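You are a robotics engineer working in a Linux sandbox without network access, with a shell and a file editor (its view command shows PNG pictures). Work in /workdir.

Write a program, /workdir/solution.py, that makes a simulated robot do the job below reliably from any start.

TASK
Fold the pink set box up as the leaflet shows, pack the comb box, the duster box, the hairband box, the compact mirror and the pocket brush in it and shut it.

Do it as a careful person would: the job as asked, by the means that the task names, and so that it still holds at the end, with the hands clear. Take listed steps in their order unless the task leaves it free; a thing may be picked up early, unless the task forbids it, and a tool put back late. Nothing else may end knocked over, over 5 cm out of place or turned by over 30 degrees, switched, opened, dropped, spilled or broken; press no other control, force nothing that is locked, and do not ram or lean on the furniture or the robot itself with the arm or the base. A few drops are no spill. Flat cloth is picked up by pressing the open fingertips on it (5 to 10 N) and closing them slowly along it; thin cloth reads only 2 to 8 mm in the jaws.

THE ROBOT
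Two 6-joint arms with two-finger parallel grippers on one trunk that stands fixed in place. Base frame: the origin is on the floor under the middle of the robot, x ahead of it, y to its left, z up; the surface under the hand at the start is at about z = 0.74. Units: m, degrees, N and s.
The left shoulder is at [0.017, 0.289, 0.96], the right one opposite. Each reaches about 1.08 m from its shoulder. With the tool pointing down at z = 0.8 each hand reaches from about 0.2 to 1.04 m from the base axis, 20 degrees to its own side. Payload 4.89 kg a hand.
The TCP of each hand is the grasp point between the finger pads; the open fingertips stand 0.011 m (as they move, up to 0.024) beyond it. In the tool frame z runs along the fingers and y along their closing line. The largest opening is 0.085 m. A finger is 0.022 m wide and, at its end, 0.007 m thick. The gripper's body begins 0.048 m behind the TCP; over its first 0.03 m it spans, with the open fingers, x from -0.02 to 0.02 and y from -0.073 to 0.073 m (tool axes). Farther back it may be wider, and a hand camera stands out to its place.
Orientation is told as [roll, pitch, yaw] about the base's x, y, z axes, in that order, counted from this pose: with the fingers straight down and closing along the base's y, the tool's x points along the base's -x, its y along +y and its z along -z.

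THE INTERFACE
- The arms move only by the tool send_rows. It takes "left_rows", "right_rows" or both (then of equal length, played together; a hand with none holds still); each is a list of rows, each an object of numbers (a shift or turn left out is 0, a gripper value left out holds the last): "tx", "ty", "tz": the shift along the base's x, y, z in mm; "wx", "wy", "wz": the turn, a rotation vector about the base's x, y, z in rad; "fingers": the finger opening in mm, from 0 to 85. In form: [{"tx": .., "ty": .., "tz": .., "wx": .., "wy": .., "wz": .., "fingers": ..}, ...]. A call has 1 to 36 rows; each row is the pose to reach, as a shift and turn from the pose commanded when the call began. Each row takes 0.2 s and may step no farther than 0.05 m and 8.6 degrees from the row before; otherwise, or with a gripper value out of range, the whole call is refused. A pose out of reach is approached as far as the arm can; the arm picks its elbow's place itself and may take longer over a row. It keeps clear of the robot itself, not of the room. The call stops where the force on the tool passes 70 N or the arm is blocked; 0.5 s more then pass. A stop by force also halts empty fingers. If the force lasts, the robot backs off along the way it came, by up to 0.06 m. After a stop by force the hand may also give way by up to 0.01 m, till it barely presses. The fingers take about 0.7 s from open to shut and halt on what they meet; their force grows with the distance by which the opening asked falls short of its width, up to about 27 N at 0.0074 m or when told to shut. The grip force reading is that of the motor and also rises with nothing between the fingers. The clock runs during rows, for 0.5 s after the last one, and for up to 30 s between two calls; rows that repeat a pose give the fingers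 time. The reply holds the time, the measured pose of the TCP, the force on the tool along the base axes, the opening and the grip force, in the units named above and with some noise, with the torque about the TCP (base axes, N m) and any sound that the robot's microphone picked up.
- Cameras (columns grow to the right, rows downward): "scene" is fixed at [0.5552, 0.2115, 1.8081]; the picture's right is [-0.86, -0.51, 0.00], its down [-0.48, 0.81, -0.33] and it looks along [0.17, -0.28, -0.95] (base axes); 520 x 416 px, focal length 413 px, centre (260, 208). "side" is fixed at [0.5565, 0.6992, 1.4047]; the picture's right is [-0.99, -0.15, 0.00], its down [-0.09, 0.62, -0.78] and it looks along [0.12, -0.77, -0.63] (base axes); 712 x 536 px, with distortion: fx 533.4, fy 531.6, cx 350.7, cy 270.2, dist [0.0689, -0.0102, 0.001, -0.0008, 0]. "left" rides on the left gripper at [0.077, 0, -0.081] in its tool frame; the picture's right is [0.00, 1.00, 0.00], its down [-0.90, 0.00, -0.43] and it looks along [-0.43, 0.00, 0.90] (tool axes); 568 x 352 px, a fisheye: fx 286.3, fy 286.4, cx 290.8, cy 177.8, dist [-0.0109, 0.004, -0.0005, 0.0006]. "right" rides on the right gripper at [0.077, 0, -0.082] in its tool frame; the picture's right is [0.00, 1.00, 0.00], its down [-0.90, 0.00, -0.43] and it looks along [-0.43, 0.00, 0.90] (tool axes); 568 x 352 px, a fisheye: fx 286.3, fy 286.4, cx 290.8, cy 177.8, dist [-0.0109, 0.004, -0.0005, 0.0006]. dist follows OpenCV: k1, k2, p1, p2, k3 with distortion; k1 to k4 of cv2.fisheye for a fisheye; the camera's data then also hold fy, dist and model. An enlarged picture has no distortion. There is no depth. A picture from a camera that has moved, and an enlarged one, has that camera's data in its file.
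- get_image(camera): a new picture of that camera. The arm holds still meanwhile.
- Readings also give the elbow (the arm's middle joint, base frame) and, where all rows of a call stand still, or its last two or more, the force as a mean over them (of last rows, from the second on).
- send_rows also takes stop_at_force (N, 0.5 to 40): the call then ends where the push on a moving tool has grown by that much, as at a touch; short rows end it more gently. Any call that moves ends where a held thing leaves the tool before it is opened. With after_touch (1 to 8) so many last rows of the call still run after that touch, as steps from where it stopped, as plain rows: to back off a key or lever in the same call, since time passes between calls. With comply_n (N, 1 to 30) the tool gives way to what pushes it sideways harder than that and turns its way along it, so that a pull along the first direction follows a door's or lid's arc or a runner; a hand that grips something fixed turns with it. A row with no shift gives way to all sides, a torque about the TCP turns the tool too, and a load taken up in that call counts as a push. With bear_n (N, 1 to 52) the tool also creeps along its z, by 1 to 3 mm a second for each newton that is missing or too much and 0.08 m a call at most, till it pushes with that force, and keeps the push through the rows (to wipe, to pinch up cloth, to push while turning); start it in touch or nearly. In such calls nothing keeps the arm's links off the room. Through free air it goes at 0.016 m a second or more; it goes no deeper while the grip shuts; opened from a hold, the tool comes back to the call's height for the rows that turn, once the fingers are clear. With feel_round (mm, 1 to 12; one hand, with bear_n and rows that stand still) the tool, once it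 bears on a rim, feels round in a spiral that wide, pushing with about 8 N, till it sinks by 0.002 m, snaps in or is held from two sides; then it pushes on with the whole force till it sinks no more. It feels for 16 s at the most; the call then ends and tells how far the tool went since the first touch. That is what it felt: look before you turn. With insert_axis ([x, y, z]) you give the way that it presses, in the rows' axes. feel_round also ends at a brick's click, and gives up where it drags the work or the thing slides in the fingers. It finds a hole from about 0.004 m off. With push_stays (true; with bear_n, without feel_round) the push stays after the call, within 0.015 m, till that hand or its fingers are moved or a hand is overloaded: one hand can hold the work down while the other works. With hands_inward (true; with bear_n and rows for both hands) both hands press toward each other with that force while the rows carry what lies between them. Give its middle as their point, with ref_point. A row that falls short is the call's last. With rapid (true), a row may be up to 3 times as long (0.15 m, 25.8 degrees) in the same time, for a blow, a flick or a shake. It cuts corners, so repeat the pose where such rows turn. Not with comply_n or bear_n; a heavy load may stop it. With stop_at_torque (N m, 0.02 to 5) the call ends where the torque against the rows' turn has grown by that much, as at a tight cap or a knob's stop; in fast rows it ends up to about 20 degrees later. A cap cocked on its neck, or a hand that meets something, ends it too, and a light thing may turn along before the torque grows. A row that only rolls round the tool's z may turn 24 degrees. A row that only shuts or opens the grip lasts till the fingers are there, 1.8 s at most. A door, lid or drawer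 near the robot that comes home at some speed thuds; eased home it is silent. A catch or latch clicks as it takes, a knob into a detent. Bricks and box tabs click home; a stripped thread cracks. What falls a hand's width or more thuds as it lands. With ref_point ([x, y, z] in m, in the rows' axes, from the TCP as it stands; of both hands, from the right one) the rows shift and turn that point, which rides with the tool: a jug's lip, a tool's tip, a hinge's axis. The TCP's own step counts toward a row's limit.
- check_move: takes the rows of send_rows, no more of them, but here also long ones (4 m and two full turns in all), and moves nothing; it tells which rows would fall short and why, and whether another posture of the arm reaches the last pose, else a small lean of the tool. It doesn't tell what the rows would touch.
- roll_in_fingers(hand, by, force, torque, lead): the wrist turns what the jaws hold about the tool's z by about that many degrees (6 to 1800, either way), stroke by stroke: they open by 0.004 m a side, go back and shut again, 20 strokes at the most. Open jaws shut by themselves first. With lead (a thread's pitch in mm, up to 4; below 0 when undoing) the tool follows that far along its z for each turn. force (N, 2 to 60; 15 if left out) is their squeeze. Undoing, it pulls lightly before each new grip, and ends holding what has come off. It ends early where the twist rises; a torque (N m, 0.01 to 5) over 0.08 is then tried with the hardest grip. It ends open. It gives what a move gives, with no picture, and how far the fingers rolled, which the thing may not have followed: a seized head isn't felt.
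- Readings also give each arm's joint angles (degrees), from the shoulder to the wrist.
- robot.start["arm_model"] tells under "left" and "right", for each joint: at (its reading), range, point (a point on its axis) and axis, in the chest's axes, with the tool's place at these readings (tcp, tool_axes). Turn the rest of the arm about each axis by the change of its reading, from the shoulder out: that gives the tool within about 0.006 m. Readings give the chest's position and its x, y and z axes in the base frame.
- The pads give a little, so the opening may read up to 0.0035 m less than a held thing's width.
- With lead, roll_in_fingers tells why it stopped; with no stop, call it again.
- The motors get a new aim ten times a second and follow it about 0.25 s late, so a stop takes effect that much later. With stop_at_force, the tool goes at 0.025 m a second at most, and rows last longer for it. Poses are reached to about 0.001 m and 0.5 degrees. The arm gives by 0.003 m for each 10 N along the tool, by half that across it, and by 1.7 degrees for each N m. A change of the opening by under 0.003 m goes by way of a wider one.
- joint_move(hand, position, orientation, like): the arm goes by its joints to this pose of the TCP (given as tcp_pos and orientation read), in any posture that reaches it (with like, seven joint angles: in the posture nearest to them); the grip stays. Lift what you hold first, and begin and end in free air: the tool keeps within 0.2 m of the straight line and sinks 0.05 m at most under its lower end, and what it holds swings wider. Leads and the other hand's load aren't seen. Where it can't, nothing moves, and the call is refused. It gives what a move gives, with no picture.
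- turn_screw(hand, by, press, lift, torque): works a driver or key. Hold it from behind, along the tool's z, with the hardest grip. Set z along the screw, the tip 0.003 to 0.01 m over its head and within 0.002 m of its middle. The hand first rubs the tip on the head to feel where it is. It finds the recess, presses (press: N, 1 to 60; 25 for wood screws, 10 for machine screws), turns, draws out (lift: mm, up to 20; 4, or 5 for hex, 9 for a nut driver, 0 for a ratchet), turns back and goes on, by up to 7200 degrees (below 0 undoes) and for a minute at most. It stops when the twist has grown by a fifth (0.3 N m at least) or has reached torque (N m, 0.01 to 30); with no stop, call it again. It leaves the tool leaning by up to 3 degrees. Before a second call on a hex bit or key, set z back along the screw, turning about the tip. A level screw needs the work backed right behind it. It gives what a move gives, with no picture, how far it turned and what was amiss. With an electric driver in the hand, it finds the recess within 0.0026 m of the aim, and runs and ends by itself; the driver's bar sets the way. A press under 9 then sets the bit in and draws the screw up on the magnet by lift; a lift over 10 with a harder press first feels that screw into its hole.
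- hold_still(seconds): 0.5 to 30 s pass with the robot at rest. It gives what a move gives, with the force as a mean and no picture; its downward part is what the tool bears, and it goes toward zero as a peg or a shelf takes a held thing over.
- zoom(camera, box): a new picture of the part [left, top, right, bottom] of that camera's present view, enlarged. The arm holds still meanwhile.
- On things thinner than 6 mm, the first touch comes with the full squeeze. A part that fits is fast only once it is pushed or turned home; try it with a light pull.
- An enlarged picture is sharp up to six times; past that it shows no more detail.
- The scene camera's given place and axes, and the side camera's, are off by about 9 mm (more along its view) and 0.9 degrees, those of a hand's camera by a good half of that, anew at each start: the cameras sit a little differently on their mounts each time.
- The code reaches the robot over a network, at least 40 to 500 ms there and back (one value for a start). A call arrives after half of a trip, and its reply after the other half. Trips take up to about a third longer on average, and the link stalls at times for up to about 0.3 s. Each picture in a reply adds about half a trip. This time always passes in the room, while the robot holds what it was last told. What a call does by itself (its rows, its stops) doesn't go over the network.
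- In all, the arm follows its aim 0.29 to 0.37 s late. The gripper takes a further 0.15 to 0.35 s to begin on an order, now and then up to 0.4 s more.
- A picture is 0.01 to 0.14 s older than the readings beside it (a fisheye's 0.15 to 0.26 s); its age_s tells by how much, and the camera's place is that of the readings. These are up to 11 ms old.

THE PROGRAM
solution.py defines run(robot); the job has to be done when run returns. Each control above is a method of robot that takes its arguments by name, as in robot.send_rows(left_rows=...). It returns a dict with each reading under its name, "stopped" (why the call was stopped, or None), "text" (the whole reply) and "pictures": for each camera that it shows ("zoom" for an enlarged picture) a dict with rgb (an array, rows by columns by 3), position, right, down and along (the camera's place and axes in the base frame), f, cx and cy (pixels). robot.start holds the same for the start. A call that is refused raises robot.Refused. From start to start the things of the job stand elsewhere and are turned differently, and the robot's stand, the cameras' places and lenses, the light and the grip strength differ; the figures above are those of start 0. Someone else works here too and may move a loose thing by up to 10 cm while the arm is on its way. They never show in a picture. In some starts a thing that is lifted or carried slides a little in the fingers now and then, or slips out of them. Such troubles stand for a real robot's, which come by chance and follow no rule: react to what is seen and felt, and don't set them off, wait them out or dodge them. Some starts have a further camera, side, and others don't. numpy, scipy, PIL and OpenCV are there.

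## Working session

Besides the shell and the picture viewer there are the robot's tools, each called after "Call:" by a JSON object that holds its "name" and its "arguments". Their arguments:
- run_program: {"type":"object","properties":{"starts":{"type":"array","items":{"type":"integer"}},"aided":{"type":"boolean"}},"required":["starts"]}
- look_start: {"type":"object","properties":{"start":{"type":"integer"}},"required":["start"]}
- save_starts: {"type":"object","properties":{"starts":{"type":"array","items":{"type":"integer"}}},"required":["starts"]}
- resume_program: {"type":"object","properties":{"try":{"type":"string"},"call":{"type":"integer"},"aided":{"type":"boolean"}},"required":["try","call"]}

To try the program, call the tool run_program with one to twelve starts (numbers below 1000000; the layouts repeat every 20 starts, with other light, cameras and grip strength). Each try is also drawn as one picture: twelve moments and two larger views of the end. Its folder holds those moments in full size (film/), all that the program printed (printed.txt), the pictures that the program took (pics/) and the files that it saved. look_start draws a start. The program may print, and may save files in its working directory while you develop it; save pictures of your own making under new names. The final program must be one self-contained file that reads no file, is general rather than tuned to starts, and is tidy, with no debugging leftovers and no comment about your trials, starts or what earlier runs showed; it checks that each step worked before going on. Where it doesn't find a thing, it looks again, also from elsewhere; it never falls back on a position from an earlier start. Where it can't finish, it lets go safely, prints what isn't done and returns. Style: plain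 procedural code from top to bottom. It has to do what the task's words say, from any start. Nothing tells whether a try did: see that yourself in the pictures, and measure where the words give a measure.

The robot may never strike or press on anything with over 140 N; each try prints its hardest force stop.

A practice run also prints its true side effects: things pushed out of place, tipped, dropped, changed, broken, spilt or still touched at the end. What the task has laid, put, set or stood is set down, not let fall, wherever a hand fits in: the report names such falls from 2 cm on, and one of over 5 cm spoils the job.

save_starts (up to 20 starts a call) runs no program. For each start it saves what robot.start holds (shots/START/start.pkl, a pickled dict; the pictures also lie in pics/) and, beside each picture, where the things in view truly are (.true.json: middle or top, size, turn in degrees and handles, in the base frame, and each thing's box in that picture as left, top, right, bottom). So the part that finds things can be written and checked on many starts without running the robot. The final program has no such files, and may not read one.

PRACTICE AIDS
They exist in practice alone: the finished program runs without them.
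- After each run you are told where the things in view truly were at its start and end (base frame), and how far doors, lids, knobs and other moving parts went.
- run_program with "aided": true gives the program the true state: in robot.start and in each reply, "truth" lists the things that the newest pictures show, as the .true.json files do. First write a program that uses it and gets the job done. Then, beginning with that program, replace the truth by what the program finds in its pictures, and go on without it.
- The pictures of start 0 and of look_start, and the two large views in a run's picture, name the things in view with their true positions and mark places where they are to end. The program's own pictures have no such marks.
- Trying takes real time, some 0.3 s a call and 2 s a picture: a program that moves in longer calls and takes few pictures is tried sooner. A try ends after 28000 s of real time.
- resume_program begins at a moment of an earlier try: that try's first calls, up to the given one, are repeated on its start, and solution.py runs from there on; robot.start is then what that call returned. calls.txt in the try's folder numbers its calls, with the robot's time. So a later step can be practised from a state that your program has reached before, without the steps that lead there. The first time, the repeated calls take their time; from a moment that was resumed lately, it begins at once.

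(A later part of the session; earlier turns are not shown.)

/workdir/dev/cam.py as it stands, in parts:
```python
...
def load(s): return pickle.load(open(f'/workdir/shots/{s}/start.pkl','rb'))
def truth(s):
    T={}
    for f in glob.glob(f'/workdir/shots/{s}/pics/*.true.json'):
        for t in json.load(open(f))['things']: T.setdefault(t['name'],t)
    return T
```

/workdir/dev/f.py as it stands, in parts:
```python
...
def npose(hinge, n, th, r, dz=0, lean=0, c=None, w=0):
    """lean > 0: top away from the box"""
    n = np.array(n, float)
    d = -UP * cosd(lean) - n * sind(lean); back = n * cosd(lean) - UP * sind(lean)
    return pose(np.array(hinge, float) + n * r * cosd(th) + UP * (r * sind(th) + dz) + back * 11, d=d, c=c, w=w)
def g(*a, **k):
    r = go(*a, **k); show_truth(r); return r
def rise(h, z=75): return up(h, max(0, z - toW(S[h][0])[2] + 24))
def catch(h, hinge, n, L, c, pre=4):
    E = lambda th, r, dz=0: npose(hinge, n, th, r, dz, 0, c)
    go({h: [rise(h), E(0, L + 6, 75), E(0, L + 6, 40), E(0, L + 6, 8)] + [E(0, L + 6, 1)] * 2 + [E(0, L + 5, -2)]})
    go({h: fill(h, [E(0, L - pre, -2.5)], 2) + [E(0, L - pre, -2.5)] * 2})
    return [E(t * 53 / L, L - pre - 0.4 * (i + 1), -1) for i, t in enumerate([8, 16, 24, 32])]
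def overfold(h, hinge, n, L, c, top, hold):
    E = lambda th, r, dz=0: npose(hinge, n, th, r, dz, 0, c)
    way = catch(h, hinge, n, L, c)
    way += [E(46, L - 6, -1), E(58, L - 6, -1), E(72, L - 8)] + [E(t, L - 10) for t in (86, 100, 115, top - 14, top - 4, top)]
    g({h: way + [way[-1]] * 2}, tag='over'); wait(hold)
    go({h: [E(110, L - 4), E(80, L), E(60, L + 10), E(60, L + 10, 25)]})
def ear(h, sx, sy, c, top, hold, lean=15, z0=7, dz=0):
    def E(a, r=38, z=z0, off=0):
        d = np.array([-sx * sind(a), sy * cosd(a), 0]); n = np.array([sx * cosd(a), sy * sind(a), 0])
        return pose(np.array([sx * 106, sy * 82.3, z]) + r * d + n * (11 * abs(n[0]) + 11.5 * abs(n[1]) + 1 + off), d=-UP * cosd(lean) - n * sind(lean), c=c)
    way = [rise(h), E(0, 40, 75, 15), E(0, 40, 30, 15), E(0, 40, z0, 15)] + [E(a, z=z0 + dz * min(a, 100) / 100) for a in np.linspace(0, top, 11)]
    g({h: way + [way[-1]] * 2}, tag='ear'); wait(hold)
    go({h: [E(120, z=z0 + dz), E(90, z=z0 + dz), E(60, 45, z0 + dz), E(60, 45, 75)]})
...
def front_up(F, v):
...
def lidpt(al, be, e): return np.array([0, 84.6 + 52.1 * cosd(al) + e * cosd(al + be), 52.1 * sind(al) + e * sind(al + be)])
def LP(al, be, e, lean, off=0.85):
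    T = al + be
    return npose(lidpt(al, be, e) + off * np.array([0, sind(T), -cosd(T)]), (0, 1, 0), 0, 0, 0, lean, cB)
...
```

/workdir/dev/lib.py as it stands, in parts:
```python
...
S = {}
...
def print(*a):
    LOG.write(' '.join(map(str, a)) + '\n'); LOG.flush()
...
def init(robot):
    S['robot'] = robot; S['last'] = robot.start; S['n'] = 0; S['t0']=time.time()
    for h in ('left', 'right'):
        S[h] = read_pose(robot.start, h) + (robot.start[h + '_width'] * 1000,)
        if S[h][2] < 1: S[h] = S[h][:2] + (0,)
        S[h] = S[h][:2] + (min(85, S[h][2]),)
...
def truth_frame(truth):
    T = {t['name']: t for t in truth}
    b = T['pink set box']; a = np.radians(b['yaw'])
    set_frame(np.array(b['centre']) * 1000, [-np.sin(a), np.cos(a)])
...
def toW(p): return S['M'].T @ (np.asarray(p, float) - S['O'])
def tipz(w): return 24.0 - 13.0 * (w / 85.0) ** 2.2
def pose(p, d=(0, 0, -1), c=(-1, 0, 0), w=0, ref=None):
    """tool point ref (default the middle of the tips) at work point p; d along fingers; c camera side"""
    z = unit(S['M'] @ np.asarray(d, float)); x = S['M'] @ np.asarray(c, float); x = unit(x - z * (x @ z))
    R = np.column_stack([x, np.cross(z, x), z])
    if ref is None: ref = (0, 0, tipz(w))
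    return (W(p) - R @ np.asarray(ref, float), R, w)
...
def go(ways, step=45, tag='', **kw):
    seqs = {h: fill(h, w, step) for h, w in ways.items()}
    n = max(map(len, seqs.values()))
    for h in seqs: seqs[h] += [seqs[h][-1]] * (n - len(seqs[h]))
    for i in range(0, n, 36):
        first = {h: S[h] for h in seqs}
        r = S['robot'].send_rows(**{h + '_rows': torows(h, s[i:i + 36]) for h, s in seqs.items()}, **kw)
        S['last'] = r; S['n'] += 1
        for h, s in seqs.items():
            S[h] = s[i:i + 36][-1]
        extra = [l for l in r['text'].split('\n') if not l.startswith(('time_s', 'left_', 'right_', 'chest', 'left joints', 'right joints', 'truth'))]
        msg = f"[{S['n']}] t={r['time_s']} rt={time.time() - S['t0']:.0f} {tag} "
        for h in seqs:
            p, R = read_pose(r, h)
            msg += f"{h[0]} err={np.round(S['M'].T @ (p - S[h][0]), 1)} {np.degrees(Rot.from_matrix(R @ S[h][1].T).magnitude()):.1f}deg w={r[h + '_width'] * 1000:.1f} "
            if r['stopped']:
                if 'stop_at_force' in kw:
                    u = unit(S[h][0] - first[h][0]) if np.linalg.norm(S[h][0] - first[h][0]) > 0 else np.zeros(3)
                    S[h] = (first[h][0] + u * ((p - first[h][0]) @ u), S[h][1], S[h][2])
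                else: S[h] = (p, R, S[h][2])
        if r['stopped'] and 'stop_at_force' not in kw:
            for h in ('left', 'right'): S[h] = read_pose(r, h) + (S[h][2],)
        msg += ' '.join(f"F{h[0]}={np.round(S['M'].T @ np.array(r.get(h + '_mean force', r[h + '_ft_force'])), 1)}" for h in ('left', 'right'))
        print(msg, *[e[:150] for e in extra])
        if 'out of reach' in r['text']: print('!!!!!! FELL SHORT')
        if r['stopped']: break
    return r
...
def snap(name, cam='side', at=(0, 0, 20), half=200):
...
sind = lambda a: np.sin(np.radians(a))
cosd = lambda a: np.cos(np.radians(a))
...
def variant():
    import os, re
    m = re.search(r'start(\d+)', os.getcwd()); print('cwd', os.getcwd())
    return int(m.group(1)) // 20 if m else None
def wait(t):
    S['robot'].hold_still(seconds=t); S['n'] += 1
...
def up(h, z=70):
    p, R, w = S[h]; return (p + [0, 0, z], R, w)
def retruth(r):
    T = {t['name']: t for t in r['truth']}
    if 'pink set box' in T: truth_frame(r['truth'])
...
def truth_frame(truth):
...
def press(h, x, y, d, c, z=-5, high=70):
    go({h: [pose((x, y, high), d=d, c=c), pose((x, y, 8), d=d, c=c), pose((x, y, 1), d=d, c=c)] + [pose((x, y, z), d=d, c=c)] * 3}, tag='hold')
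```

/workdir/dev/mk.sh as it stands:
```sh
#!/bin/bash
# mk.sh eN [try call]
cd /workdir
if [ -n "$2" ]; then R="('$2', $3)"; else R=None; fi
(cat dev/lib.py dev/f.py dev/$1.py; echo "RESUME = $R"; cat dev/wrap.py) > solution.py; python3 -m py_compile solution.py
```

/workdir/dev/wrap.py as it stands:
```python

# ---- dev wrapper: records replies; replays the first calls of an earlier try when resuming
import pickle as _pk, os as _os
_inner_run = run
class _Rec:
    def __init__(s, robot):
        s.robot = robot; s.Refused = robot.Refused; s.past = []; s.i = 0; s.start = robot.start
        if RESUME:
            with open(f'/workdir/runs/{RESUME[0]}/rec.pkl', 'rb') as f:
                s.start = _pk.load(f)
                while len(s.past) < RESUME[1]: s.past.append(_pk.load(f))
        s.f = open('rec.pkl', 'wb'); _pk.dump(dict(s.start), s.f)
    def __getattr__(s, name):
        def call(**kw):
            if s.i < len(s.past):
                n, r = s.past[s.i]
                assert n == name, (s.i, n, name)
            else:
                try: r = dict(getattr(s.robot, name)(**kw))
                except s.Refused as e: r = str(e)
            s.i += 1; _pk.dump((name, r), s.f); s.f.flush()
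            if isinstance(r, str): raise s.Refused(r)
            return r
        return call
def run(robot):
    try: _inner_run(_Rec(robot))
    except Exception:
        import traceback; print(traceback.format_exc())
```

```bash
cd /workdir; ls runs; ls start0 start0/pics; python3 dev/lg.py 029_start11 66 | cut -c1-260 | head -70
```

```text
002_start15
003_start1
004_start12
005_start12
006_start11
006_start12
007_start12
008_start12
008_start32
008_start52
008_start72
009_start114
009_start14
009_start34
009_start54
009_start74
009_start94
010_start14
011_start11
011_start111
011_start31
011_start51
011_start71
011_start91
012_start31
012_start4
012_start51
013_start31
013_start4
013_start51
013_start71
014_start11
014_start31
014_start51
014_start71
014_start91
015_start11
015_start31
015_start51
016_start11
016_start31
016_start4
016_start51
017_start11
017_start31
017_start51
017_start71
018_start11
018_start31
018_start51
018_start71
019_start11
019_start31
019_start51
019_start71
020_start11
020_start31
020_start51
020_start71
021_start11
021_start31
021_start51
021_start71
022_start11
023_start11
024_start11
025_start11
026_start11
026_start31
026_start51
026_start71
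027_start11
027_start31
027_start51
027_start71
028_start11
029_start11
start0:
pics

start0/pics:
000_left.json
000_left.png
000_right.json
000_right.png
000_scene.json
000_scene.png
000_side.json
000_side.png
== 029_start11
67 pinch w=1.7 l(-6,3,20)  | flap=89
68 raise w=1.7 l(-4,3,21) r(8,-0,4) right hand out of reach, approached as far as the arm can: row 12 (row 12: joint 3 at its end (1 is at the shoulder); short by 0.009 m and 1.0 degrees | flap=6 lid=10 bw=90
68 !!!!!! FELL SHORT | 
71 recrease w=1.7 l(-4,5,26) r(-1,-7,-6) | box(2, 1, 5) flap=111
76 snap lidrest | box(2, 2, 0) flap=49
78 snap stop | 
80 up  | box(0, -2, 0)
82 slide  | lid=4 bw=84
83 down r(1,2,3) | lid=39 bw=90
86 tuck 66 62 r(2,2,3) | box(0, -3, 0)
90 tuck 72 105 r(1,1,4) | lid=50
91 tuck 77 101 r(0,1,5) | lid=56
92 tuck 80 97 r(-1,3,9) | flap=46
94 over l(1,-2,0) r(0,5,9) | box(0, -4, 0) flap=95 lid=52 lbe=93 rbe=92
95 home r(0,1,4) | box(0, -5, 0) flap=113 lid=62 lbe=91 rbe=90
99 snap end | box(0, -35, 0) flap=50 lid=37 bw=55
```

View /workdir/start0/pics/000_side.png

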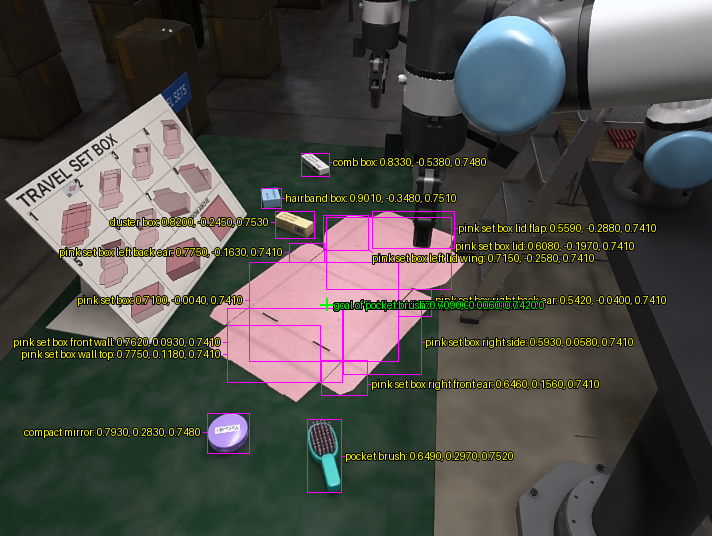

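```bash
cd /workdir; grep -E '^\[(6[7-9]|7[0-9]|8[0-6])\]' runs/029_start11/log.txt | cut -c1-200; python3 dev/lg.py 026_start31 66 | cut -c1-200
```

```text
[67] t=178.2 rt=21 pinch r err=[-1.2  0.2  0.5] 0.3deg w=1.7 Fl=[-6.4  3.4 19.7] Fr=[ 0.6 -1.3 -0. ]
[68] t=181.4 rt=29 raise r err=[-0.7 19.6  5.4] 1.3deg w=1.7 Fl=[-3.7  3.2 21. ] Fr=[ 7.6 -0.2  3.6] right hand out of reach, approached as far as the arm can: row 12 (row 12: joint 3 at its end (1 is
[69] snap raised
[71] t=190.1 rt=46 recrease r err=[-2.9 14.7  2.8] 1.7deg w=1.7 Fl=[-4.3  5.  26.5] Fr=[-0.9 -7.4 -6.5]
[73] t=196.7 rt=62  r err=[-1.5 16.   1.2] 1.7deg w=1.7 Fl=[-1.7  4.6 25.2] Fr=[ 0.  -7.8 -5.4]
[74] t=199.3 rt=69  r err=[-1.  15.9  1.4] 1.8deg w=70.5 Fl=[ 0.5  4.7 20.6] Fr=[-0.1 -1.8 -1.1]
[75] t=200.6 rt=74  r err=[-0.6 21.3  1.1] 1.3deg w=70.5 Fl=[ 0.7  4.2 20.3] Fr=[-0.1 -0.9  0.8]
[76] snap lidrest
[77] t=205.2 rt=85  l err=[ 0.4  0.5 -3.3] 0.1deg w=0.0 r err=[ 1.7 16.   2.5] 0.9deg w=0.2 Fl=[-0.  -0.4  0.7] Fr=[-0.   0.3  1.2]
[78] snap stop
[79] t=207.1 rt=88  r err=[ 0.6 15.  -1.6] 0.9deg w=0.2 Fl=[-0.  -0.4 -0.1] Fr=[-0.4 -0.4  0.4]
[80] t=211.9 rt=99 up r err=[-0.2 16.6 -0.2] 1.2deg w=0.2 Fl=[-0.  -0.1 -0.9] Fr=[0.7 0.5 1.2]
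[81] snap up
[82] t=214.2 rt=106 slide r err=[ 0.7 17.   1.2] 1.3deg w=0.2 Fl=[-0.  -0.9  0.8] Fr=[-0.6  0.2  1.1]
[83] t=216.6 rt=111 down r err=[ 1.1 16.6  4.3] 1.0deg w=0.2 Fl=[ 0.1 -1.  -0.6] Fr=[0.9 2.3 3.1]
[84] snap close
[85] t=219.3 rt=120  l err=[1.9 1.  0. ] 0.3deg w=0.0 Fl=[-0.1 -0.2 -0.6] Fr=[-0.6  0.3  2.1]
[86] t=220.7 rt=124 tuck 66 62 l err=[ 1.2  1.2 -0.5] 0.1deg w=0.0 r err=[ 0.4 17.   3.3] 1.1deg w=0.2 Fl=[-0.  -0.4 -0.1] Fr=[1.7 1.8 2.8]
== 026_start31
67 lift l(-4,2,18)  | wt=88 flap=60
70 release l(-4,2,19)  | lid=5
72 lid arc l(-2,-0,19)  | lid=29
75 lid back l(-2,-0,20)  | lid=12
78 snap stop | 
80 up  | lid=22
81 down  | lid=66
84 touch  | flap=63
85 behind  | flap=64 bw=90
87 tuck 67 75  | flap=76 lid=68
88 tuck 67 90  | flap=90
89 tuck 68 104 l(0,-2,2) r(0,2,-0) | flap=102 lid=69
90 tuck 72 106 l(1,-2,0)  | lid=73
91 tuck 77 102 l(-0,-2,0) r(-0,2,1) | flap=99
93 over  | box(0, -26, 0) bw=57 lid=42 lbe=89
94 home  | box(0, -27, 0)
98 snap end | box(0, -29, 0) flap=61 bw=50 rbe=89
```

```bash
cd /workdir; cat dev/cam.py; head -c 1500 dev/geom.py; ls shots/11 shots/11/pics 2>/dev/null; python3 - <<'E'
import json,glob
f=glob.glob('shots/11/**/*scene*.true.json',recursive=True)[0]
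d=json.load(open(f))
d=d if isinstance(d,list) else d.get('things',d)
for t in d:
    if not t['name'].startswith('pink set box '): print(t)
E
ls runs/029_start11 runs/029_start11/film | head -40
```

```text
import numpy as np, cv2, pickle, json, glob
def rays(cam, uv):
    uv=np.asarray(uv,float).reshape(-1,1,2)
    K=np.array([[cam['f'],0,cam['cx']],[0,cam.get('fy',cam['f']),cam['cy']],[0,0,1.]])
    if cam.get('model')=='fisheye': n=cv2.fisheye.undistortPoints(uv,K,np.array(cam['dist'],float))
    elif 'dist' in cam: n=cv2.undistortPoints(uv,K,np.array(cam['dist'],float))
    else: n=cv2.undistortPoints(uv,K,np.zeros(5))
    n=n.reshape(-1,2)
    d=n[:,:1]*np.array(cam['right'])+n[:,1:]*np.array(cam['down'])+np.array(cam['along'])
    return d/np.linalg.norm(d,axis=1,keepdims=True)
def tri(cams,uvs):
    A=np.zeros((3,3));b=np.zeros(3)
    for c,uv in zip(cams,uvs):
        d=rays(c,uv)[0];P=np.eye(3)-np.outer(d,d);A+=P;b+=P@np.array(c['position'])
    return np.linalg.solve(A,b)
def load(s): return pickle.load(open(f'/workdir/shots/{s}/start.pkl','rb'))
def truth(s):
    T={}
    for f in glob.glob(f'/workdir/shots/{s}/pics/*.true.json'):
        for t in json.load(open(f))['things']: T.setdefault(t['name'],t)
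    return T
import json, glob, numpy as np, collections
acc=collections.defaultdict(list)
for s in range(20):
    T={}
    for f in glob.glob(f'shots/{s}/pics/*.true.json'):
        for t in json.load(open(f))['things']: T.setdefault(t['name'],t)
    c=np.array(T['pink set box']['centre'][:2]); 
    if 'pink set box lid' not in T: continue
    d=np.array(T['pink set box lid']['centre'][:2])-c; Y=d/np.linalg.norm(d); X=np.array([Y[1],-Y[0]])
    for n,t in T.items():
        if 'pivot' in t:
            g=lambda p:[(np.array(p[:2])-c)@X,(np.array(p[:2])-c)@Y]
            acc[n].append(g(t['centre'])+g(t['pivot'])+(g(t['handles'][0]) if 'handles' in t else [0,0])+[np.array(t['axis'][:2])@X,np.array(t['axis'][:2])@Y])
for n,v in acc.items():
    v=np.array(v); print(f'{n:32s}',len(v),np.round(v.mean(0)*1000,1),np.round(v.std(0)[:4]*1000,1))
shots/11:
pics
start.pkl

shots/11/pics:
000_left.json
000_left.png
000_left.true.json
000_right.json
000_right.png
000_right.true.json
000_scene.json
000_scene.png
000_scene.true.json
000_side.json
000_side.png
000_side.true.json
{'name': 'pink set box', 'centre': [0.679, 0.159, 0.741], 'size': [0.212, 0.169, 0.002], 'yaw': 162.0, 'tilt': 0, 'foot_top_z': [0.74, 0.742], 'box': [163, 179, 237, 264]}
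{'name': 'comb box', 'centre': [0.719, -0.364, 0.748], 'size': [0.096, 0.03, 0.016], 'yaw': 169.0, 'tilt': 0, 'foot_top_z': [0.74, 0.756], 'box': [341, 110, 363, 138]}
{'name': 'duster box', 'centre': [0.506, -0.296, 0.753], 'size': [0.084, 0.028, 0.026], 'yaw': 103.0, 'tilt': 0, 'foot_top_z': [0.74, 0.766], 'box': [362, 176, 392, 205]}
{'name': 'hairband box', 'centre': [0.805, -0.23, 0.751], 'size': [0.052, 0.04, 0.022], 'yaw': -42.0, 'tilt': 0, 'foot_top_z': [0.74, 0.762], 'box': [289, 111, 306, 132]}
{'name': 'compact mirror', 'centre': [0.568, 0.443, 0.748], 'size': [0.055, 0.055, 0.017], 'yaw': 58.0, 'tilt': 0, 'foot_top_z': [0.74, 0.757], 'box': [103, 299, 128, 322]}
{'name': 'pocket brush', 'centre': [0.7, 0.472, 0.752], 'size': [0.102, 0.04, 0.025], 'yaw': -32.0, 'tilt': 0, 'foot_top_z': [0.74, 0.765], 'box': [77, 251, 95, 291]}
runs/029_start11:
calls.txt
film
film.png
log.txt
pics
printed.txt
rec.pkl
s008_sideA.png
s014_sideB.png
s021_ears.png
s033_pushed.png
s044_backears.png
s057_wingB.png
s063_flap.png
s069_raised.png
s076_lidrest.png
s078_stop.png
s081_up.png
s084_close.png
s093_tucked.png
s096_home.png
s099_end.png
s101_end.png
solution.py

runs/029_start11/film:
00_167s.png
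01_176s.png
02_176s.png
03_188s.png
04_199s.png
05_212s.png
06_212s.png
07_224s.png
08_244s.png
09_267s.png
10_267s.png
11_268s.png
```

```bash
cd /workdir; python3 - <<'E'
import sys; sys.path.insert(0,'dev')
from cam import *
for s in range(20):
    T=truth(s); b=T['pink set box']; c=np.array(b['centre'][:2])*1000; a=np.radians(b['yaw']); Y=np.array([-np.sin(a),np.cos(a)]); X=np.array([Y[1],-Y[0]]); X*=np.sign(X[0])
    o=f"{s:2d} c={c.round()} yaw={b['yaw']:.0f} side={'side' in load(s)['pictures']:d} "
    for n in ('comb box','duster box','hairband box','compact mirror','pocket brush'):
        if n in T:
            p=np.array(T[n]['centre'][:2])*1000-c; o+=f"{n[:4]}({p@X:.0f},{p@Y:.0f}) "
        else: o+=n[:4]+'? '
    print(o,[ (k,np.round(T[k]['centre'],2).tolist(),T[k]['yaw']) for k in T if not k.startswith('pink') and k not in ('comb box','duster box','hairband box','compact mirror','pocket brush') and not k.startswith('goal')])
E
```

```text
 0 c=[710.  -4.] yaw=152 side=1 comb(359,414) dust(210,161) hair(330,214) comp(-61,-292) pock(-195,-237)  []
 1 c=[612. -14.] yaw=177 side=1 comb(-74,461) dust(229,155) hair(-44,361) comp(-95,-417) pock(81,-368)  []
 2 c=[545. -58.] yaw=171 side=1 comb(-41,257) dust(119,295) hair(232,406) comp(-105,-298) pock(139,-417)  []
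 3 c=[669. -48.] yaw=-8 side=1 comb(213,-249) dust(-54,-402) hair(60,-299) comp(-168,471) pock(19,521)  []
 4 c=[ 636. -210.] yaw=10 side=1 comb(-31,-352) dust(57,-261) hair(-106,-258) comp(153,539) pock(81,451)  []
 5 c=[ 707. -225.] yaw=23 side=1 comb(-237,-197) dust(37,-347) hair(-84,-350) comp(206,383) pock(111,464)  []
 6 c=[652.  89.] yaw=150 side=1 comb(473,412) dust(423,299) hair(153,384) comp(-158,-193) pock(-20,-281)  []
 7 c=[619. -36.] yaw=-159 side=1 comb(-116,515) dust(-243,252) hair(-133,295) comp(112,-419) pock(214,-233)  []
 8 c=[571. -67.] yaw=163 side=1 comb(325,287) dust(108,417) hair(46,312) comp(-133,-310) pock(65,-371)  []
 9 c=[782. 119.] yaw=167 side=1 comb(352,392) dust(236,275) hair(-62,446) comp(-234,-270) pock(-92,-315)  []
10 c=[ 690. -173.] yaw=14 side=1 comb(90,-380) dust(24,-267) hair(-155,-269) comp(109,458) pock(309,487)  []
11 c=[679. 159.] yaw=162 side=1 comb(200,485) dust(-24,486) hair(240,331) comp(-193,-236) pock(-77,-304)  []
12 c=[742.  52.] yaw=167 side=1 comb(264,549) dust(266,387) hair(137,426) comp(-168,-199) pock(-62,-353)  []
13 c=[645.  51.] yaw=155 side=1 comb(161,442) dust(237,198) hair(289,297) comp(-189,-181) pock(138,-383)  []
14 c=[641. -34.] yaw=171 side=1 comb(-12,416) dust(352,271) hair(336,396) comp(-93,-246) pock(31,-363)  []
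15 c=[581.  11.] yaw=144 side=1 comb(399,231) dust(317,144) hair(224,238) comp(-223,-299) pock(18,-402)  []
16 c=[634. -65.] yaw=-175 side=1 comb(56,475) dust(-17,360) hair(-104,498) comp(-117,-255) pock(90,-307)  []
17 c=[ 723. -200.] yaw=14 side=1 comb(179,-255) dust(-142,-310) hair(-222,-235) comp(1,429) pock(116,418)  []
18 c=[688. -38.] yaw=151 side=1 comb(345,314) dust(241,171) hair(186,370) comp(-309,-294) pock(-188,-377)  []
19 c=[637.  -7.] yaw=161 side=1 comb(-43,349) dust(306,200) hair(169,340) comp(-139,-334) pock(68,-408)  []
```

```bash
cd /workdir; python3 - <<'E'
s=open('dev/lib.py').read()
s=s.replace("""        if r['stopped'] and 'stop_at_force' not in kw:
""","""        if (r['stopped'] or 'out of reach' in r['text']) and 'stop_at_force' not in kw:
""")
open('dev/lib.py','w').write(s)
E
cat >> dev/f.py <<'E'
def FPt(al, be, ph, r):
    a = al + be + ph
    return lidpt(al, be, 161.9) + r * np.array([0, cosd(a), sind(a)]) + 0.85 * np.array([0, sind(a), -cosd(a)])
def eB(p, lean): return npose(p, (0, 1, 0), 0, 0, 0, lean, cB)
def eF(p, lean): return npose(p, (0, -1, 0), 0, 0, 0, lean, cF)
SLOT = {'comb box': ((-38, -2), 'X', 30, 3), 'duster box': ((-40, -46), 'X', 28, 11), 'hairband box': ((50, -38), 'Y', 40, 6),
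        'compact mirror': ((48, 36), 'Y', 55, 3), 'pocket brush': ((-36, 44), 'X', 40, 3)}
def pack(name, T):
    t = [t for t in T if t['name'] == name][0]
    (sx, sy), ax, w, zt = SLOT[name]
    h = 'left' if t['centre'][1] > 0 else 'right'
    p = toW(np.array(t['centre']) * 1000); a = np.radians(t['yaw']); c = np.array([np.cos(a), np.sin(a), 0])
    if name == 'compact mirror': c = np.array([-1.0, 0, 0])
    if c @ (np.array(t['centre']) - [0.06, 0.42 if h == 'left' else -0.42, 0]) > 0: c = -c
    c = S['M'].T @ c; ref = (0, 0, tipz(w))
    G = lambda z, o: pose((p[0], p[1], z), c=c, w=o, ref=ref)
    o = min(85, w + 26)
    go({h: [rise(h, 140), G(140, o), G(100, o), G(100, o)]}); snap('item', h)
    go({h: [G(30, o), G(zt, o)]}); g({h: [G(zt, w - 12)] * 2}, tag='grip ' + name)
    w2 = S['last'][h + '_width'] * 1000
    c2 = cN if ax == 'X' else (cB if h == S['B'] else cF)
    P = lambda z, o: pose((sx, sy, z), c=c2, w=o, ref=ref)
    go({h: [G(140, w - 12), P(140, w - 12), P(80, w - 12)]}); snap('held', h)
    g({h: [P(30, w - 12), P(zt + 8, w - 12), P(zt + 2.2, w - 12), P(zt + 2.2, w - 12)]}, tag='set')
    go({h: [P(zt + 2.2, w2 + 7)] * 2}); g({h: [P(60, w2 + 7), P(140, w2 + 7)]}, tag='left it')
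    return h
E
cat > dev/e24.py <<'E'
def run(robot):
    init(robot); truth_frame(robot.start['truth']); v = variant() % 4
    T0 = robot.start['truth']
    F, B = S['F'], S['B']
    go({F: [pose((0, -100, 200), c=cN)] * 2, B: [pose((0, 200, 200), c=cN)] * 2}); snap('blank', F); snap('blank', B)
    go({F: [pose((120, -60, 75), c=cN)], B: [pose((0, 70, 75), d=dB, c=cB)]})
    press(B, 0, 70, dB, cB)
    sd = (153, 6)
    overfold(F, (106, -60, 0), (1, 0, 0), 52.3, cN, *sd)
    retruth(snap('sideA'))
    overfold(F, (-106, -60, 0), (-1, 0, 0), 52.3, cN, *sd)
    retruth(snap('sideB'))
    k = dict(z0=7, dz=0)
    ear(F, -1, -1, cN, 163, 2, **k); ear(F, 1, -1, cN, 163, 2, **k); retruth(snap('ears'))
    Q = front_up(F, v)
    g({F: [Q(-81, 24, 5), Q(-81, 24, 0), Q(-81, 14, 0), Q(-81, 8, 0), Q(-81, 4, 0), Q(-81, 1, 0), Q(-81, 1, 0), Q(-81, 1, 0)]}, tag='latch')
    g({F: [Q(-80, 14, 0), Q(-76, 24, 0), Q(-40, 25, 5)]}, tag='off')
    d3 = (0, 0.2, -1)
    go({B: [up(B), pose((-100, 150, 100), c=cN)], F: [pose((0, -45, 30), d=d3, c=cF)]})
    press(F, 0, -45, d3, cF, high=20)
    ear(B, -1, 1, cN, 163, 2, **k); ear(B, 1, 1, cN, 163, 2, **k); retruth(snap('backears'))
    go({B: [rise(B), pose((150, 260, 90), c=cN)], F: [rise(F, 90)]})
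    press(F, 0, 150, dF, cF, high=90)
    overfold(B, (102.5, 260, 0), (1, 0, 0), 45.5, cN, 160, 3); retruth(snap('wingA'))
    overfold(B, (-102.5, 260, 0), (-1, 0, 0), 45.5, cN, 160, 3); retruth(snap('wingB'))
    E = lambda th, r, dz=0: npose((0, 298.6, 0), (0, 1, 0), th, r, dz, 0, cB)
    way = catch(B, (0, 298.6, 0), (0, 1, 0), 45.4, cB) + [E(46, 39.4, -1), E(58, 39.4, -1), E(72, 37.4), E(86, 35.4), E(100, 35.4), E(100, 35.4)]
    g({B: way}, tag='flap'); wait(5); go({B: [E(80, 40), E(55, 44), E(45, 50), E(45, 55, 25)]})
    retruth(snap('flap'))
    go({F: [rise(F, 90)]})
    d4 = (0, 0.45, -1)
    press(F, 0, -40, d4, cF, high=90)
    def J(al, be, ph, w, back=0):
        a = al + be + ph; u = np.array([0, cosd(a), sind(a)])
        return pose(lidpt(al, be, 161.9) + u * (18 + back), d=-u, c=cN, w=w, ref=(0, 0, 24))
    go({B: [J(0, 0, 80, 0, 60), J(0, 0, 80, 60, 60), J(0, 0, 80, 60, 60), J(0, 0, 80, 60, 60), J(0, 0, 80, 60, 20), J(0, 0, 80, 60)]}); g({B: [J(0, 0, 80, 0)] * 2}, tag='pinch')
    A = lambda a, w=0, back=0: J(a, min(a, 18), max(38, 80 - 0.55 * (a + min(a, 18))), w, back)
    g({B: [A(a) for a in (2, 6, 12, 20, 30, 40, 50, 60, 70, 78, 78, 78)]}, tag='raise'); snap('raised', 'side', (0, 100, 90), 200); wait(5)
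    go({B: [A(a) for a in (70, 60, 50, 40)] + [J(32, 8, 55, 0)]}); go({B: [J(32, 8, 55, 70)] * 2}); go({B: [J(32, 8, 55, 70, 70)]}); retruth(snap('lidrest', 'side', (0, 120, 50), 200))
    park = {F: pose((-50, -300, 200), c=cN, w=60), B: pose((-50, 400, 220), c=cN, w=60)}
    go({F: [rise(F, 120), park[F]], B: [park[B]]})
    for name in SLOT:
        h = pack(name, T0)
        if name in ('hairband box', 'pocket brush'): go({h: [up(h, 80), park[h]]})
    retruth(snap('packed', 'scene', (0, 20, 50), 200))
    stop = lambda y, z: npose((0, y, z), (0, -1, 0), 0, 0, 0, 40, cF)
    go({F: [stop(-110, 90), stop(-100, 35), stop(-86, 35)], B: [eB((0, 360, 200), 30), eB((0, 335, 40), 50), eB((0, 300, 28), 50)]})
    go({B: [LP(8, 3, 135, 50)]})
    g({B: [LP(min(89, t - 6), t - min(89, t - 6), 130, np.clip(108 - t, 30, 50)) for t in (18, 24, 30, 36, 44, 52, 60, 69, 77, 85, 93, 101, 109)]}, step=20, tag='up'); snap('up', 'scene', (0, 0, 40), 170)
    e = [125, 45, 75, 110][v]
    g({B: [LP(89, 20, e, 30)]}, step=20, tag='slide')
    g({B: [LP(89, t - 89, e, 25) for t in (117, 125, 133, 141, 147, 152, 155, 155)]}, step=20, tag='down'); snap('close', 'scene', (0, 0, 40), 170)
    go({F: [stop(-135, 35), eF((0, -135, 120), 25), eF(FPt(90, 66, 45, 33), 25)]})
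    g({F: [eF(FPt(90, 66, 64, 33), 25)] * 2}, tag='touch')
    if v == 0: g({B: [up(B, 20), eB((0, 115, 130), 25), eB((0, 110, 40), 25), eB((0, 86, 40), 25), eB((0, 86, 40), 25)]}, step=25, tag='behind')
    for part in (((66, 76, 33), (66, 90, 33), (66, 104, 33), (67, 113, 33)), ((72, 112, 31), (76, 110, 26)), ((79, 106, 20), (80, 100, 18))):
        ways = {F: [eF(FPt(90, *k), 25) for k in part]}
        if v: ways[B] = [LP(90, k[0], e, 25) for k in part]
        g(ways, step=20, tag=f'tuck {part[-1]}')
    snap('tucked', 'scene', (0, 0, 40), 170)
    if v == 0:
        g({F: [eF((0, -100, 70), 25), eF((0, -100, 110), 25), eF((0, -55, 110), 10), eF((0, -55, 90), 10)]}, tag='over')
        g({F: [eF((0, -55, z), 10) for z in (80, 70, 60, 54, 52, 52, 52)]}, tag='home')
    else:
        g({F: [eF((0, -110, 70), 30), stop(-110, 35), stop(-87, 35)]}, tag='stop')
        g({B: [LP(90, be, e, 25) for be in (84, 88)] + [LP(90, 88, 130, 25), LP(90, 90.5, 130, 25), LP(90, 90.5, 130, 25)]}, step=15, tag='home')
    snap('home', 'scene', (0, 0, 40), 170); wait(8)
    g({B: [up(B, 10), up(B, 150)], F: [up(F, 10), up(F, 150)] if v == 0 else [stop(-130, 45), stop(-180, 150)]}, step=25)
    snap('end', 'side', (0, 0, 40), 170); wait(20); snap('end', 'scene', (0, 0, 40), 170)
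E
dev/mk.sh e24
```

```text
(no output)
```

Call:
{"name": "run_program", "arguments": {"starts": [14,34,54,74], "aided": true}}

```text
start 14: the program ran to its end; ended at 368 s after 149 calls; force stops 0; side effects: none; picture: runs/030_start14/film.png
truly, at the start (base frame, m): pink set box middle [0.641, -0.034, 0.741], turned 171.0 degrees; comb box middle [0.564, -0.443, 0.748], turned 78.0 degrees; pink set box inside top [0.641, -0.035, 0.742], turned 171.0 degrees; duster box middle [0.946, -0.357, 0.753], turned 47.0 degrees; hairband box middle [0.911, -0.478, 0.751], turned -51.0 degrees; compact mirror middle [0.588, 0.223, 0.748], turned 15.0 degrees; pocket brush middle [0.728, 0.32, 0.752], turned 104.0 degrees; pink set box right front ear middle [0.528, 0.097, 0.741], turned to -0.0 degrees (shut 90.0, open 0.0); pink set box wall top middle [0.663, 0.104, 0.741], turned to -0.0 degrees (shut 90.0, open 0.0); pink set box inner wall middle [0.667, 0.131, 0.741], turned to -0.0 degrees (shut 90.0, open 0.0); pink set box front wall middle [0.658, 0.076, 0.741], turned to -0.0 degrees (shut 90.0, open 0.0); pink set box right side middle [0.511, -0.013, 0.741], turned to 0.0 degrees (shut 90.0, open 0.0); pink set box left front ear middle [0.789, 0.056, 0.741], turned to -0.0 degrees (shut 90.0, open 0.0); pink set box right back ear middle [0.494, -0.122, 0.741], turned to 0.0 degrees (shut 90.0, open 0.0); pink set box back wall middle [0.624, -0.143, 0.741], turned to -0.0 degrees (shut 90.0, open 0.0); pink set box left side middle [0.772, -0.054, 0.741], turned to 0.0 degrees (shut 90.0, open 0.0)
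truly, at the end (base frame, m): pink set box middle [0.803, 0.24, 0.752], turned 151.0 degrees; comb box middle [0.562, -0.517, 0.748], turned 76.0 degrees; pink set box inside top [0.803, 0.239, 0.753], turned 151.0 degrees; duster box middle [0.611, -0.008, 0.756], turned -14.0 degrees; hairband box middle [0.696, -0.019, 0.753], turned 86.0 degrees; compact mirror middle [0.685, -0.093, 0.752], turned -81.0 degrees; pocket brush middle [0.74, 0.355, 0.752], turned 146.0 degrees; pink set box wall top middle [0.841, 0.309, 0.811], turned to 88.8 degrees (shut 90.0, open 0.0); pink set box front wall middle [0.843, 0.313, 0.785], turned to 89.5 degrees (shut 90.0, open 0.0); pink set box inner wall middle [0.841, 0.308, 0.785], turned to 90.4 degrees (shut 90.0, open 0.0); pink set box left back ear middle [0.831, 0.128, 0.771], turned to 88.5 degrees (shut 90.0, open 0.0); pink set box right back ear middle [0.694, 0.205, 0.771], turned to 89.6 degrees (shut 90.0, open 0.0); pink set box left front ear middle [0.91, 0.273, 0.785], turned to 89.6 degrees (shut 90.0, open 0.0); pink set box right front ear middle [0.775, 0.348, 0.785], turned to 89.6 degrees (shut 90.0, open 0.0); pink set box back wall middle [0.75, 0.144, 0.743], turned to 0.2 degrees (shut 90.0, open 0.0); pink set box left side middle [0.895, 0.187, 0.778], turned to 89.2 degrees (shut 90.0, open 0.0)
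truly, parts that move: pink set box right front ear turns from 90 (shut) to 0 (open) degrees: -0 at the start, -29.7 to 158 on the way, 89.6 at the end; pink set box wall top turns from 90 (shut) to 0 (open) degrees: -0 at the start, -0 to 89.5 on the way, 88.8 at the end; pink set box inner wall turns from 90 (shut) to 0 (open) degrees: -0 at the start, -0 to 127.8 on the way, 90.4 at the end; pink set box front wall turns from 90 (shut) to 0 (open) degrees: -0 at the start, -0 to 90.9 on the way, 89.5 at the end; pink set box right side turns from 90 (shut) to 0 (open) degrees: 0 at the start, 0 to 150.5 on the way, 89.1 at the end; pink set box left front ear turns from 90 (shut) to 0 (open) degrees: -0 at the start, -27.7 to 158.7 on the way, 89.6 at the end; pink set box right back ear turns from 90 (shut) to 0 (open) degrees: 0 at the start, -29.6 to 159.7 on the way, 89.6 at the end; pink set box back wall turns from 90 (shut) to 0 (open) degrees: -0 at the start, -12.4 to 30.2 on the way, 0.2 at the end

start 34: the program ran to its end; ended at 341 s after 143 calls; force stops 1, the hardest at 83 N; side effects: none; picture: runs/030_start34/film.png
truly, at the start (base frame, m): pink set box middle [0.641, -0.034, 0.741], turned 171.0 degrees; comb box middle [0.564, -0.443, 0.748], turned 78.0 degrees; pink set box inside top [0.641, -0.035, 0.742], turned 171.0 degrees; duster box middle [0.946, -0.357, 0.753], turned 47.0 degrees; hairband box middle [0.911, -0.478, 0.751], turned -51.0 degrees; compact mirror middle [0.588, 0.223, 0.748], turned 15.0 degrees; pocket brush middle [0.728, 0.32, 0.752], turned 104.0 degrees; pink set box inner wall middle [0.667, 0.131, 0.741], turned to -0.0 degrees (shut 90.0, open 0.0); pink set box wall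 top middle [0.663, 0.104, 0.741], turned to -0.0 degrees (shut 90.0, open 0.0); pink set box right lid wing middle [0.485, -0.233, 0.741], turned to 0.0 degrees (shut 90.0, open 0.0); pink set box lid middle [0.607, -0.249, 0.741], turned to 0.0 degrees (shut 90.0, open 0.0); pink set box lid flap middle [0.591, -0.35, 0.741], turned to 0.0 degrees (shut 90.0, open 0.0); pink set box front wall middle [0.658, 0.076, 0.741], turned to -0.0 degrees (shut 90.0, open 0.0); pink set box right front ear middle [0.528, 0.097, 0.741], turned to -0.0 degrees (shut 90.0, open 0.0); pink set box left front ear middle [0.789, 0.056, 0.741], turned to -0.0 degrees (shut 90.0, open 0.0); pink set box back wall middle [0.624, -0.143, 0.741], turned to -0.0 degrees (shut 90.0, open 0.0)
truly, at the end (base frame, m): pink set box middle [0.573, 0.055, 0.741], turned -146.0 degrees; comb box middle [0.708, -0.282, 0.748], turned 34.0 degrees; pink set box inside top [0.574, 0.054, 0.742], turned -146.0 degrees; duster box middle [0.693, -0.193, 0.755], turned 33.0 degrees; hairband box middle [0.74, -0.145, 0.753], turned 126.0 degrees; compact mirror middle [0.606, 0.365, 0.748], turned 34.0 degrees; pocket brush middle [0.751, 0.371, 0.753], turned 163.0 degrees; pink set box wall top middle [0.527, 0.123, 0.793], turned to 85.2 degrees (shut 90.0, open 0.0); pink set box front wall middle [0.526, 0.125, 0.767], turned to 89.5 degrees (shut 90.0, open 0.0); pink set box inner wall middle [0.529, 0.121, 0.768], turned to 93.9 degrees (shut 90.0, open 0.0); pink set box right front ear middle [0.463, 0.08, 0.767], turned to 89.6 degrees (shut 90.0, open 0.0); pink set box left front ear middle [0.592, 0.166, 0.767], turned to 89.6 degrees (shut 90.0, open 0.0); pink set box right side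 middle [0.485, -0.004, 0.767], turned to 89.1 degrees (shut 90.0, open 0.0); pink set box left side middle [0.662, 0.114, 0.767], turned to 89.1 degrees (shut 90.0, open 0.0); pink set box left back ear middle [0.685, 0.029, 0.767], turned to 87.4 degrees (shut 90.0, open 0.0); pink set box right back ear middle [0.556, -0.063, 0.767], turned to 77.2 degrees (shut 90.0, open 0.0)
truly, parts that move: pink set box inner wall turns from 90 (shut) to 0 (open) degrees: -0 at the start, -0 to 93.9 on the way, 93.9 at the end; pink set box wall top turns from 90 (shut) to 0 (open) degrees: -0 at the start, -0 to 90.4 on the way, 85.2 at the end; pink set box right lid wing turns from 90 (shut) to 0 (open) degrees: 0 at the start, -0.1 to 160 on the way, 90.2 at the end; pink set box lid turns from 90 (shut) to 0 (open) degrees: 0 at the start, -0.3 to 18.8 on the way, 0 at the end; pink set box lid flap turns from 90 (shut) to 0 (open) degrees: 0 at the start, 0 to 100.1 on the way, 59.7 at the end; pink set box front wall turns from 90 (shut) to 0 (open) degrees: -0 at the start, -0 to 91.3 on the way, 89.5 at the end; pink set box right front ear turns from 90 (shut) to 0 (open) degrees: -0 at the start, -27.7 to 160.1 on the way, 89.6 at the end; pink set box left front ear turns from 90 (shut) to 0 (open) degrees: -0 at the start, -27.7 to 156.7 on the way, 89.6 at the end

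start 54: the program ran to its end; ended at 343 s after 148 calls; force stops 1, the hardest at 70 N; side effects: none; picture: runs/030_start54/film.png
truly, at the start (base frame, m): pink set box middle [0.641, -0.034, 0.741], turned 171.0 degrees; comb box middle [0.564, -0.443, 0.748], turned 78.0 degrees; pink set box inside top [0.641, -0.035, 0.742], turned 171.0 degrees; duster box middle [0.946, -0.357, 0.753], turned 47.0 degrees; hairband box middle [0.911, -0.478, 0.751], turned -51.0 degrees; compact mirror middle [0.588, 0.223, 0.748], turned 15.0 degrees; pocket brush middle [0.728, 0.32, 0.752], turned 104.0 degrees; pink set box lid flap middle [0.591, -0.35, 0.741], turned to 0.0 degrees (shut 90.0, open 0.0); pink set box lid middle [0.607, -0.249, 0.741], turned to 0.0 degrees (shut 90.0, open 0.0); pink set box right front ear middle [0.528, 0.097, 0.741], turned to -0.0 degrees (shut 90.0, open 0.0); pink set box right lid wing middle [0.485, -0.233, 0.741], turned to 0.0 degrees (shut 90.0, open 0.0); pink set box wall top middle [0.663, 0.104, 0.741], turned to -0.0 degrees (shut 90.0, open 0.0); pink set box front wall middle [0.658, 0.076, 0.741], turned to -0.0 degrees (shut 90.0, open 0.0); pink set box inner wall middle [0.667, 0.131, 0.741], turned to -0.0 degrees (shut 90.0, open 0.0); pink set box right side middle [0.511, -0.013, 0.741], turned to 0.0 degrees (shut 90.0, open 0.0); pink set box left lid wing middle [0.728, -0.271, 0.741], turned to 0.0 degrees (shut 90.0, open 0.0)
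truly, at the end (base frame, m): pink set box middle [0.639, -0.074, 0.741], turned 171.0 degrees; comb box middle [0.632, -0.437, 0.748], turned 173.0 degrees; pink set box inside top [0.638, -0.075, 0.742], turned 171.0 degrees; duster box middle [0.604, -0.022, 0.755], turned -8.0 degrees; hairband box middle [0.694, -0.045, 0.753], turned 81.0 degrees; compact mirror middle [0.681, -0.115, 0.75], turned -84.0 degrees; pocket brush middle [0.597, -0.111, 0.754], turned 170.0 degrees; pink set box inner wall middle [0.656, 0.043, 0.788], turned to 73.7 degrees (shut 90.0, open 0.0); pink set box wall top middle [0.658, 0.057, 0.765], turned to 27.6 degrees (shut 90.0, open 0.0); pink set box front wall middle [0.655, 0.033, 0.752], turned to 25.6 degrees (shut 90.0, open 0.0); pink set box left front ear middle [0.73, -0.004, 0.77], turned to 88.9 degrees (shut 90.0, open 0.0); pink set box right front ear middle [0.574, 0.019, 0.768], turned to 90.1 degrees (shut 90.0, open 0.0); pink set box right side middle [0.533, -0.058, 0.767], turned to 87.6 degrees (shut 90.0, open 0.0); pink set box left side middle [0.747, -0.091, 0.767], turned to 82.8 degrees (shut 90.0, open 0.0); pink set box right back ear middle [0.548, -0.144, 0.768], turned to 89.3 degrees (shut 90.0, open 0.0); pink set box left back ear middle [0.707, -0.175, 0.77], turned to 74.6 degrees (shut 90.0, open 0.0)
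truly, parts that move: pink set box lid flap turns from 90 (shut) to 0 (open) degrees: 0 at the start, -0.1 to 0 on the way, -0 at the end; pink set box lid turns from 90 (shut) to 0 (open) degrees: 0 at the start, -0.4 to 0.1 on the way, 0 at the end; pink set box right front ear turns from 90 (shut) to 0 (open) degrees: -0 at the start, -27.7 to 159.8 on the way, 90.1 at the end; pink set box right lid wing turns from 90 (shut) to 0 (open) degrees: 0 at the start, 0 to 156.8 on the way, 90.2 at the end; pink set box wall top turns from 90 (shut) to 0 (open) degrees: -0 at the start, -0 to 52.8 on the way, 27.6 at the end; pink set box front wall turns from 90 (shut) to 0 (open) degrees: -0 at the start, -0 to 90.6 on the way, 25.6 at the end; pink set box inner wall turns from 90 (shut) to 0 (open) degrees: -0 at the start, -0 to 126.9 on the way, 73.7 at the end; pink set box right side turns from 90 (shut) to 0 (open) degrees: 0 at the start, 0 to 150.1 on the way, 87.6 at the end

start 74: the program ran to its end; ended at 380 s after 148 calls; force stops 1, the hardest at 70 N; side effects: none; picture: runs/030_start74/film.png
truly, at the start (base frame, m): pink set box middle [0.641, -0.034, 0.741], turned 171.0 degrees; comb box middle [0.564, -0.443, 0.748], turned 78.0 degrees; pink set box inside top [0.641, -0.035, 0.742], turned 171.0 degrees; duster box middle [0.946, -0.357, 0.753], turned 47.0 degrees; hairband box middle [0.911, -0.478, 0.751], turned -51.0 degrees; compact mirror middle [0.588, 0.223, 0.748], turned 15.0 degrees; pocket brush middle [0.728, 0.32, 0.752], turned 104.0 degrees; pink set box right lid wing middle [0.485, -0.233, 0.741], turned to 0.0 degrees (shut 90.0, open 0.0); pink set box lid middle [0.607, -0.249, 0.741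], turned to 0.0 degrees (shut 90.0, open 0.0); pink set box lid flap middle [0.591, -0.35, 0.741], turned to 0.0 degrees (shut 90.0, open 0.0); pink set box right front ear middle [0.528, 0.097, 0.741], turned to -0.0 degrees (shut 90.0, open 0.0); pink set box inner wall middle [0.667, 0.131, 0.741], turned to -0.0 degrees (shut 90.0, open 0.0); pink set box wall top middle [0.663, 0.104, 0.741], turned to -0.0 degrees (shut 90.0, open 0.0); pink set box right back ear middle [0.494, -0.122, 0.741], turned to 0.0 degrees (shut 90.0, open 0.0); pink set box front wall middle [0.658, 0.076, 0.741], turned to -0.0 degrees (shut 90.0, open 0.0); pink set box back wall middle [0.624, -0.143, 0.741], turned to -0.0 degrees (shut 90.0, open 0.0)
truly, at the end (base frame, m): pink set box middle [0.649, -0.034, 0.741], turned 172.0 degrees; comb box middle [0.601, -0.018, 0.75], turned -7.0 degrees; pink set box inside top [0.649, -0.035, 0.742], turned 172.0 degrees; duster box middle [0.615, 0.017, 0.755], turned -8.0 degrees; hairband box middle [0.703, -0.006, 0.753], turned 82.0 degrees; compact mirror middle [0.69, -0.078, 0.75], turned -84.0 degrees; pocket brush middle [0.603, -0.074, 0.754], turned 172.0 degrees; pink set box wall top middle [0.661, 0.048, 0.793], turned to 88.7 degrees (shut 90.0, open 0.0); pink set box front wall middle [0.661, 0.05, 0.767], turned to 89.5 degrees (shut 90.0, open 0.0); pink set box inner wall middle [0.661, 0.045, 0.768], turned to 90.5 degrees (shut 90.0, open 0.0); pink set box left front ear middle [0.737, 0.036, 0.767], turned to 89.6 degrees (shut 90.0, open 0.0); pink set box right front ear middle [0.585, 0.059, 0.767], turned to 89.6 degrees (shut 90.0, open 0.0); pink set box right side middle [0.544, -0.018, 0.767],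 turned to 89.2 degrees (shut 90.0, open 0.0); pink set box left side middle [0.754, -0.05, 0.767], turned to 89.1 degrees (shut 90.0, open 0.0); pink set box right back ear middle [0.559, -0.103, 0.767], turned to 91.3 degrees (shut 90.0, open 0.0); pink set box left back ear middle [0.715, -0.127, 0.767], turned to 89.7 degrees (shut 90.0, open 0.0)
truly, parts that move: pink set box right lid wing turns from 90 (shut) to 0 (open) degrees: 0 at the start, 0 to 160.3 on the way, 92.8 at the end; pink set box lid turns from 90 (shut) to 0 (open) degrees: 0 at the start, -0.2 to 0.1 on the way, 0 at the end; pink set box lid flap turns from 90 (shut) to 0 (open) degrees: 0 at the start, -0.2 to 0.1 on the way, -0 at the end; pink set box right front ear turns from 90 (shut) to 0 (open) degrees: -0 at the start, -33.4 to 157.9 on the way, 89.6 at the end; pink set box inner wall turns from 90 (shut) to 0 (open) degrees: -0 at the start, -0 to 127.4 on the way, 90.5 at the end; pink set box wall top turns from 90 (shut) to 0 (open) degrees: -0 at the start, -0 to 90 on the way, 88.7 at the end; pink set box right back ear turns from 90 (shut) to 0 (open) degrees: 0 at the start, -33.4 to 160.3 on the way, 91.3 at the end; pink set box front wall turns from 90 (shut) to 0 (open) degrees: -0 at the start, -0 to 90.6 on the way, 89.5 at the end
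```

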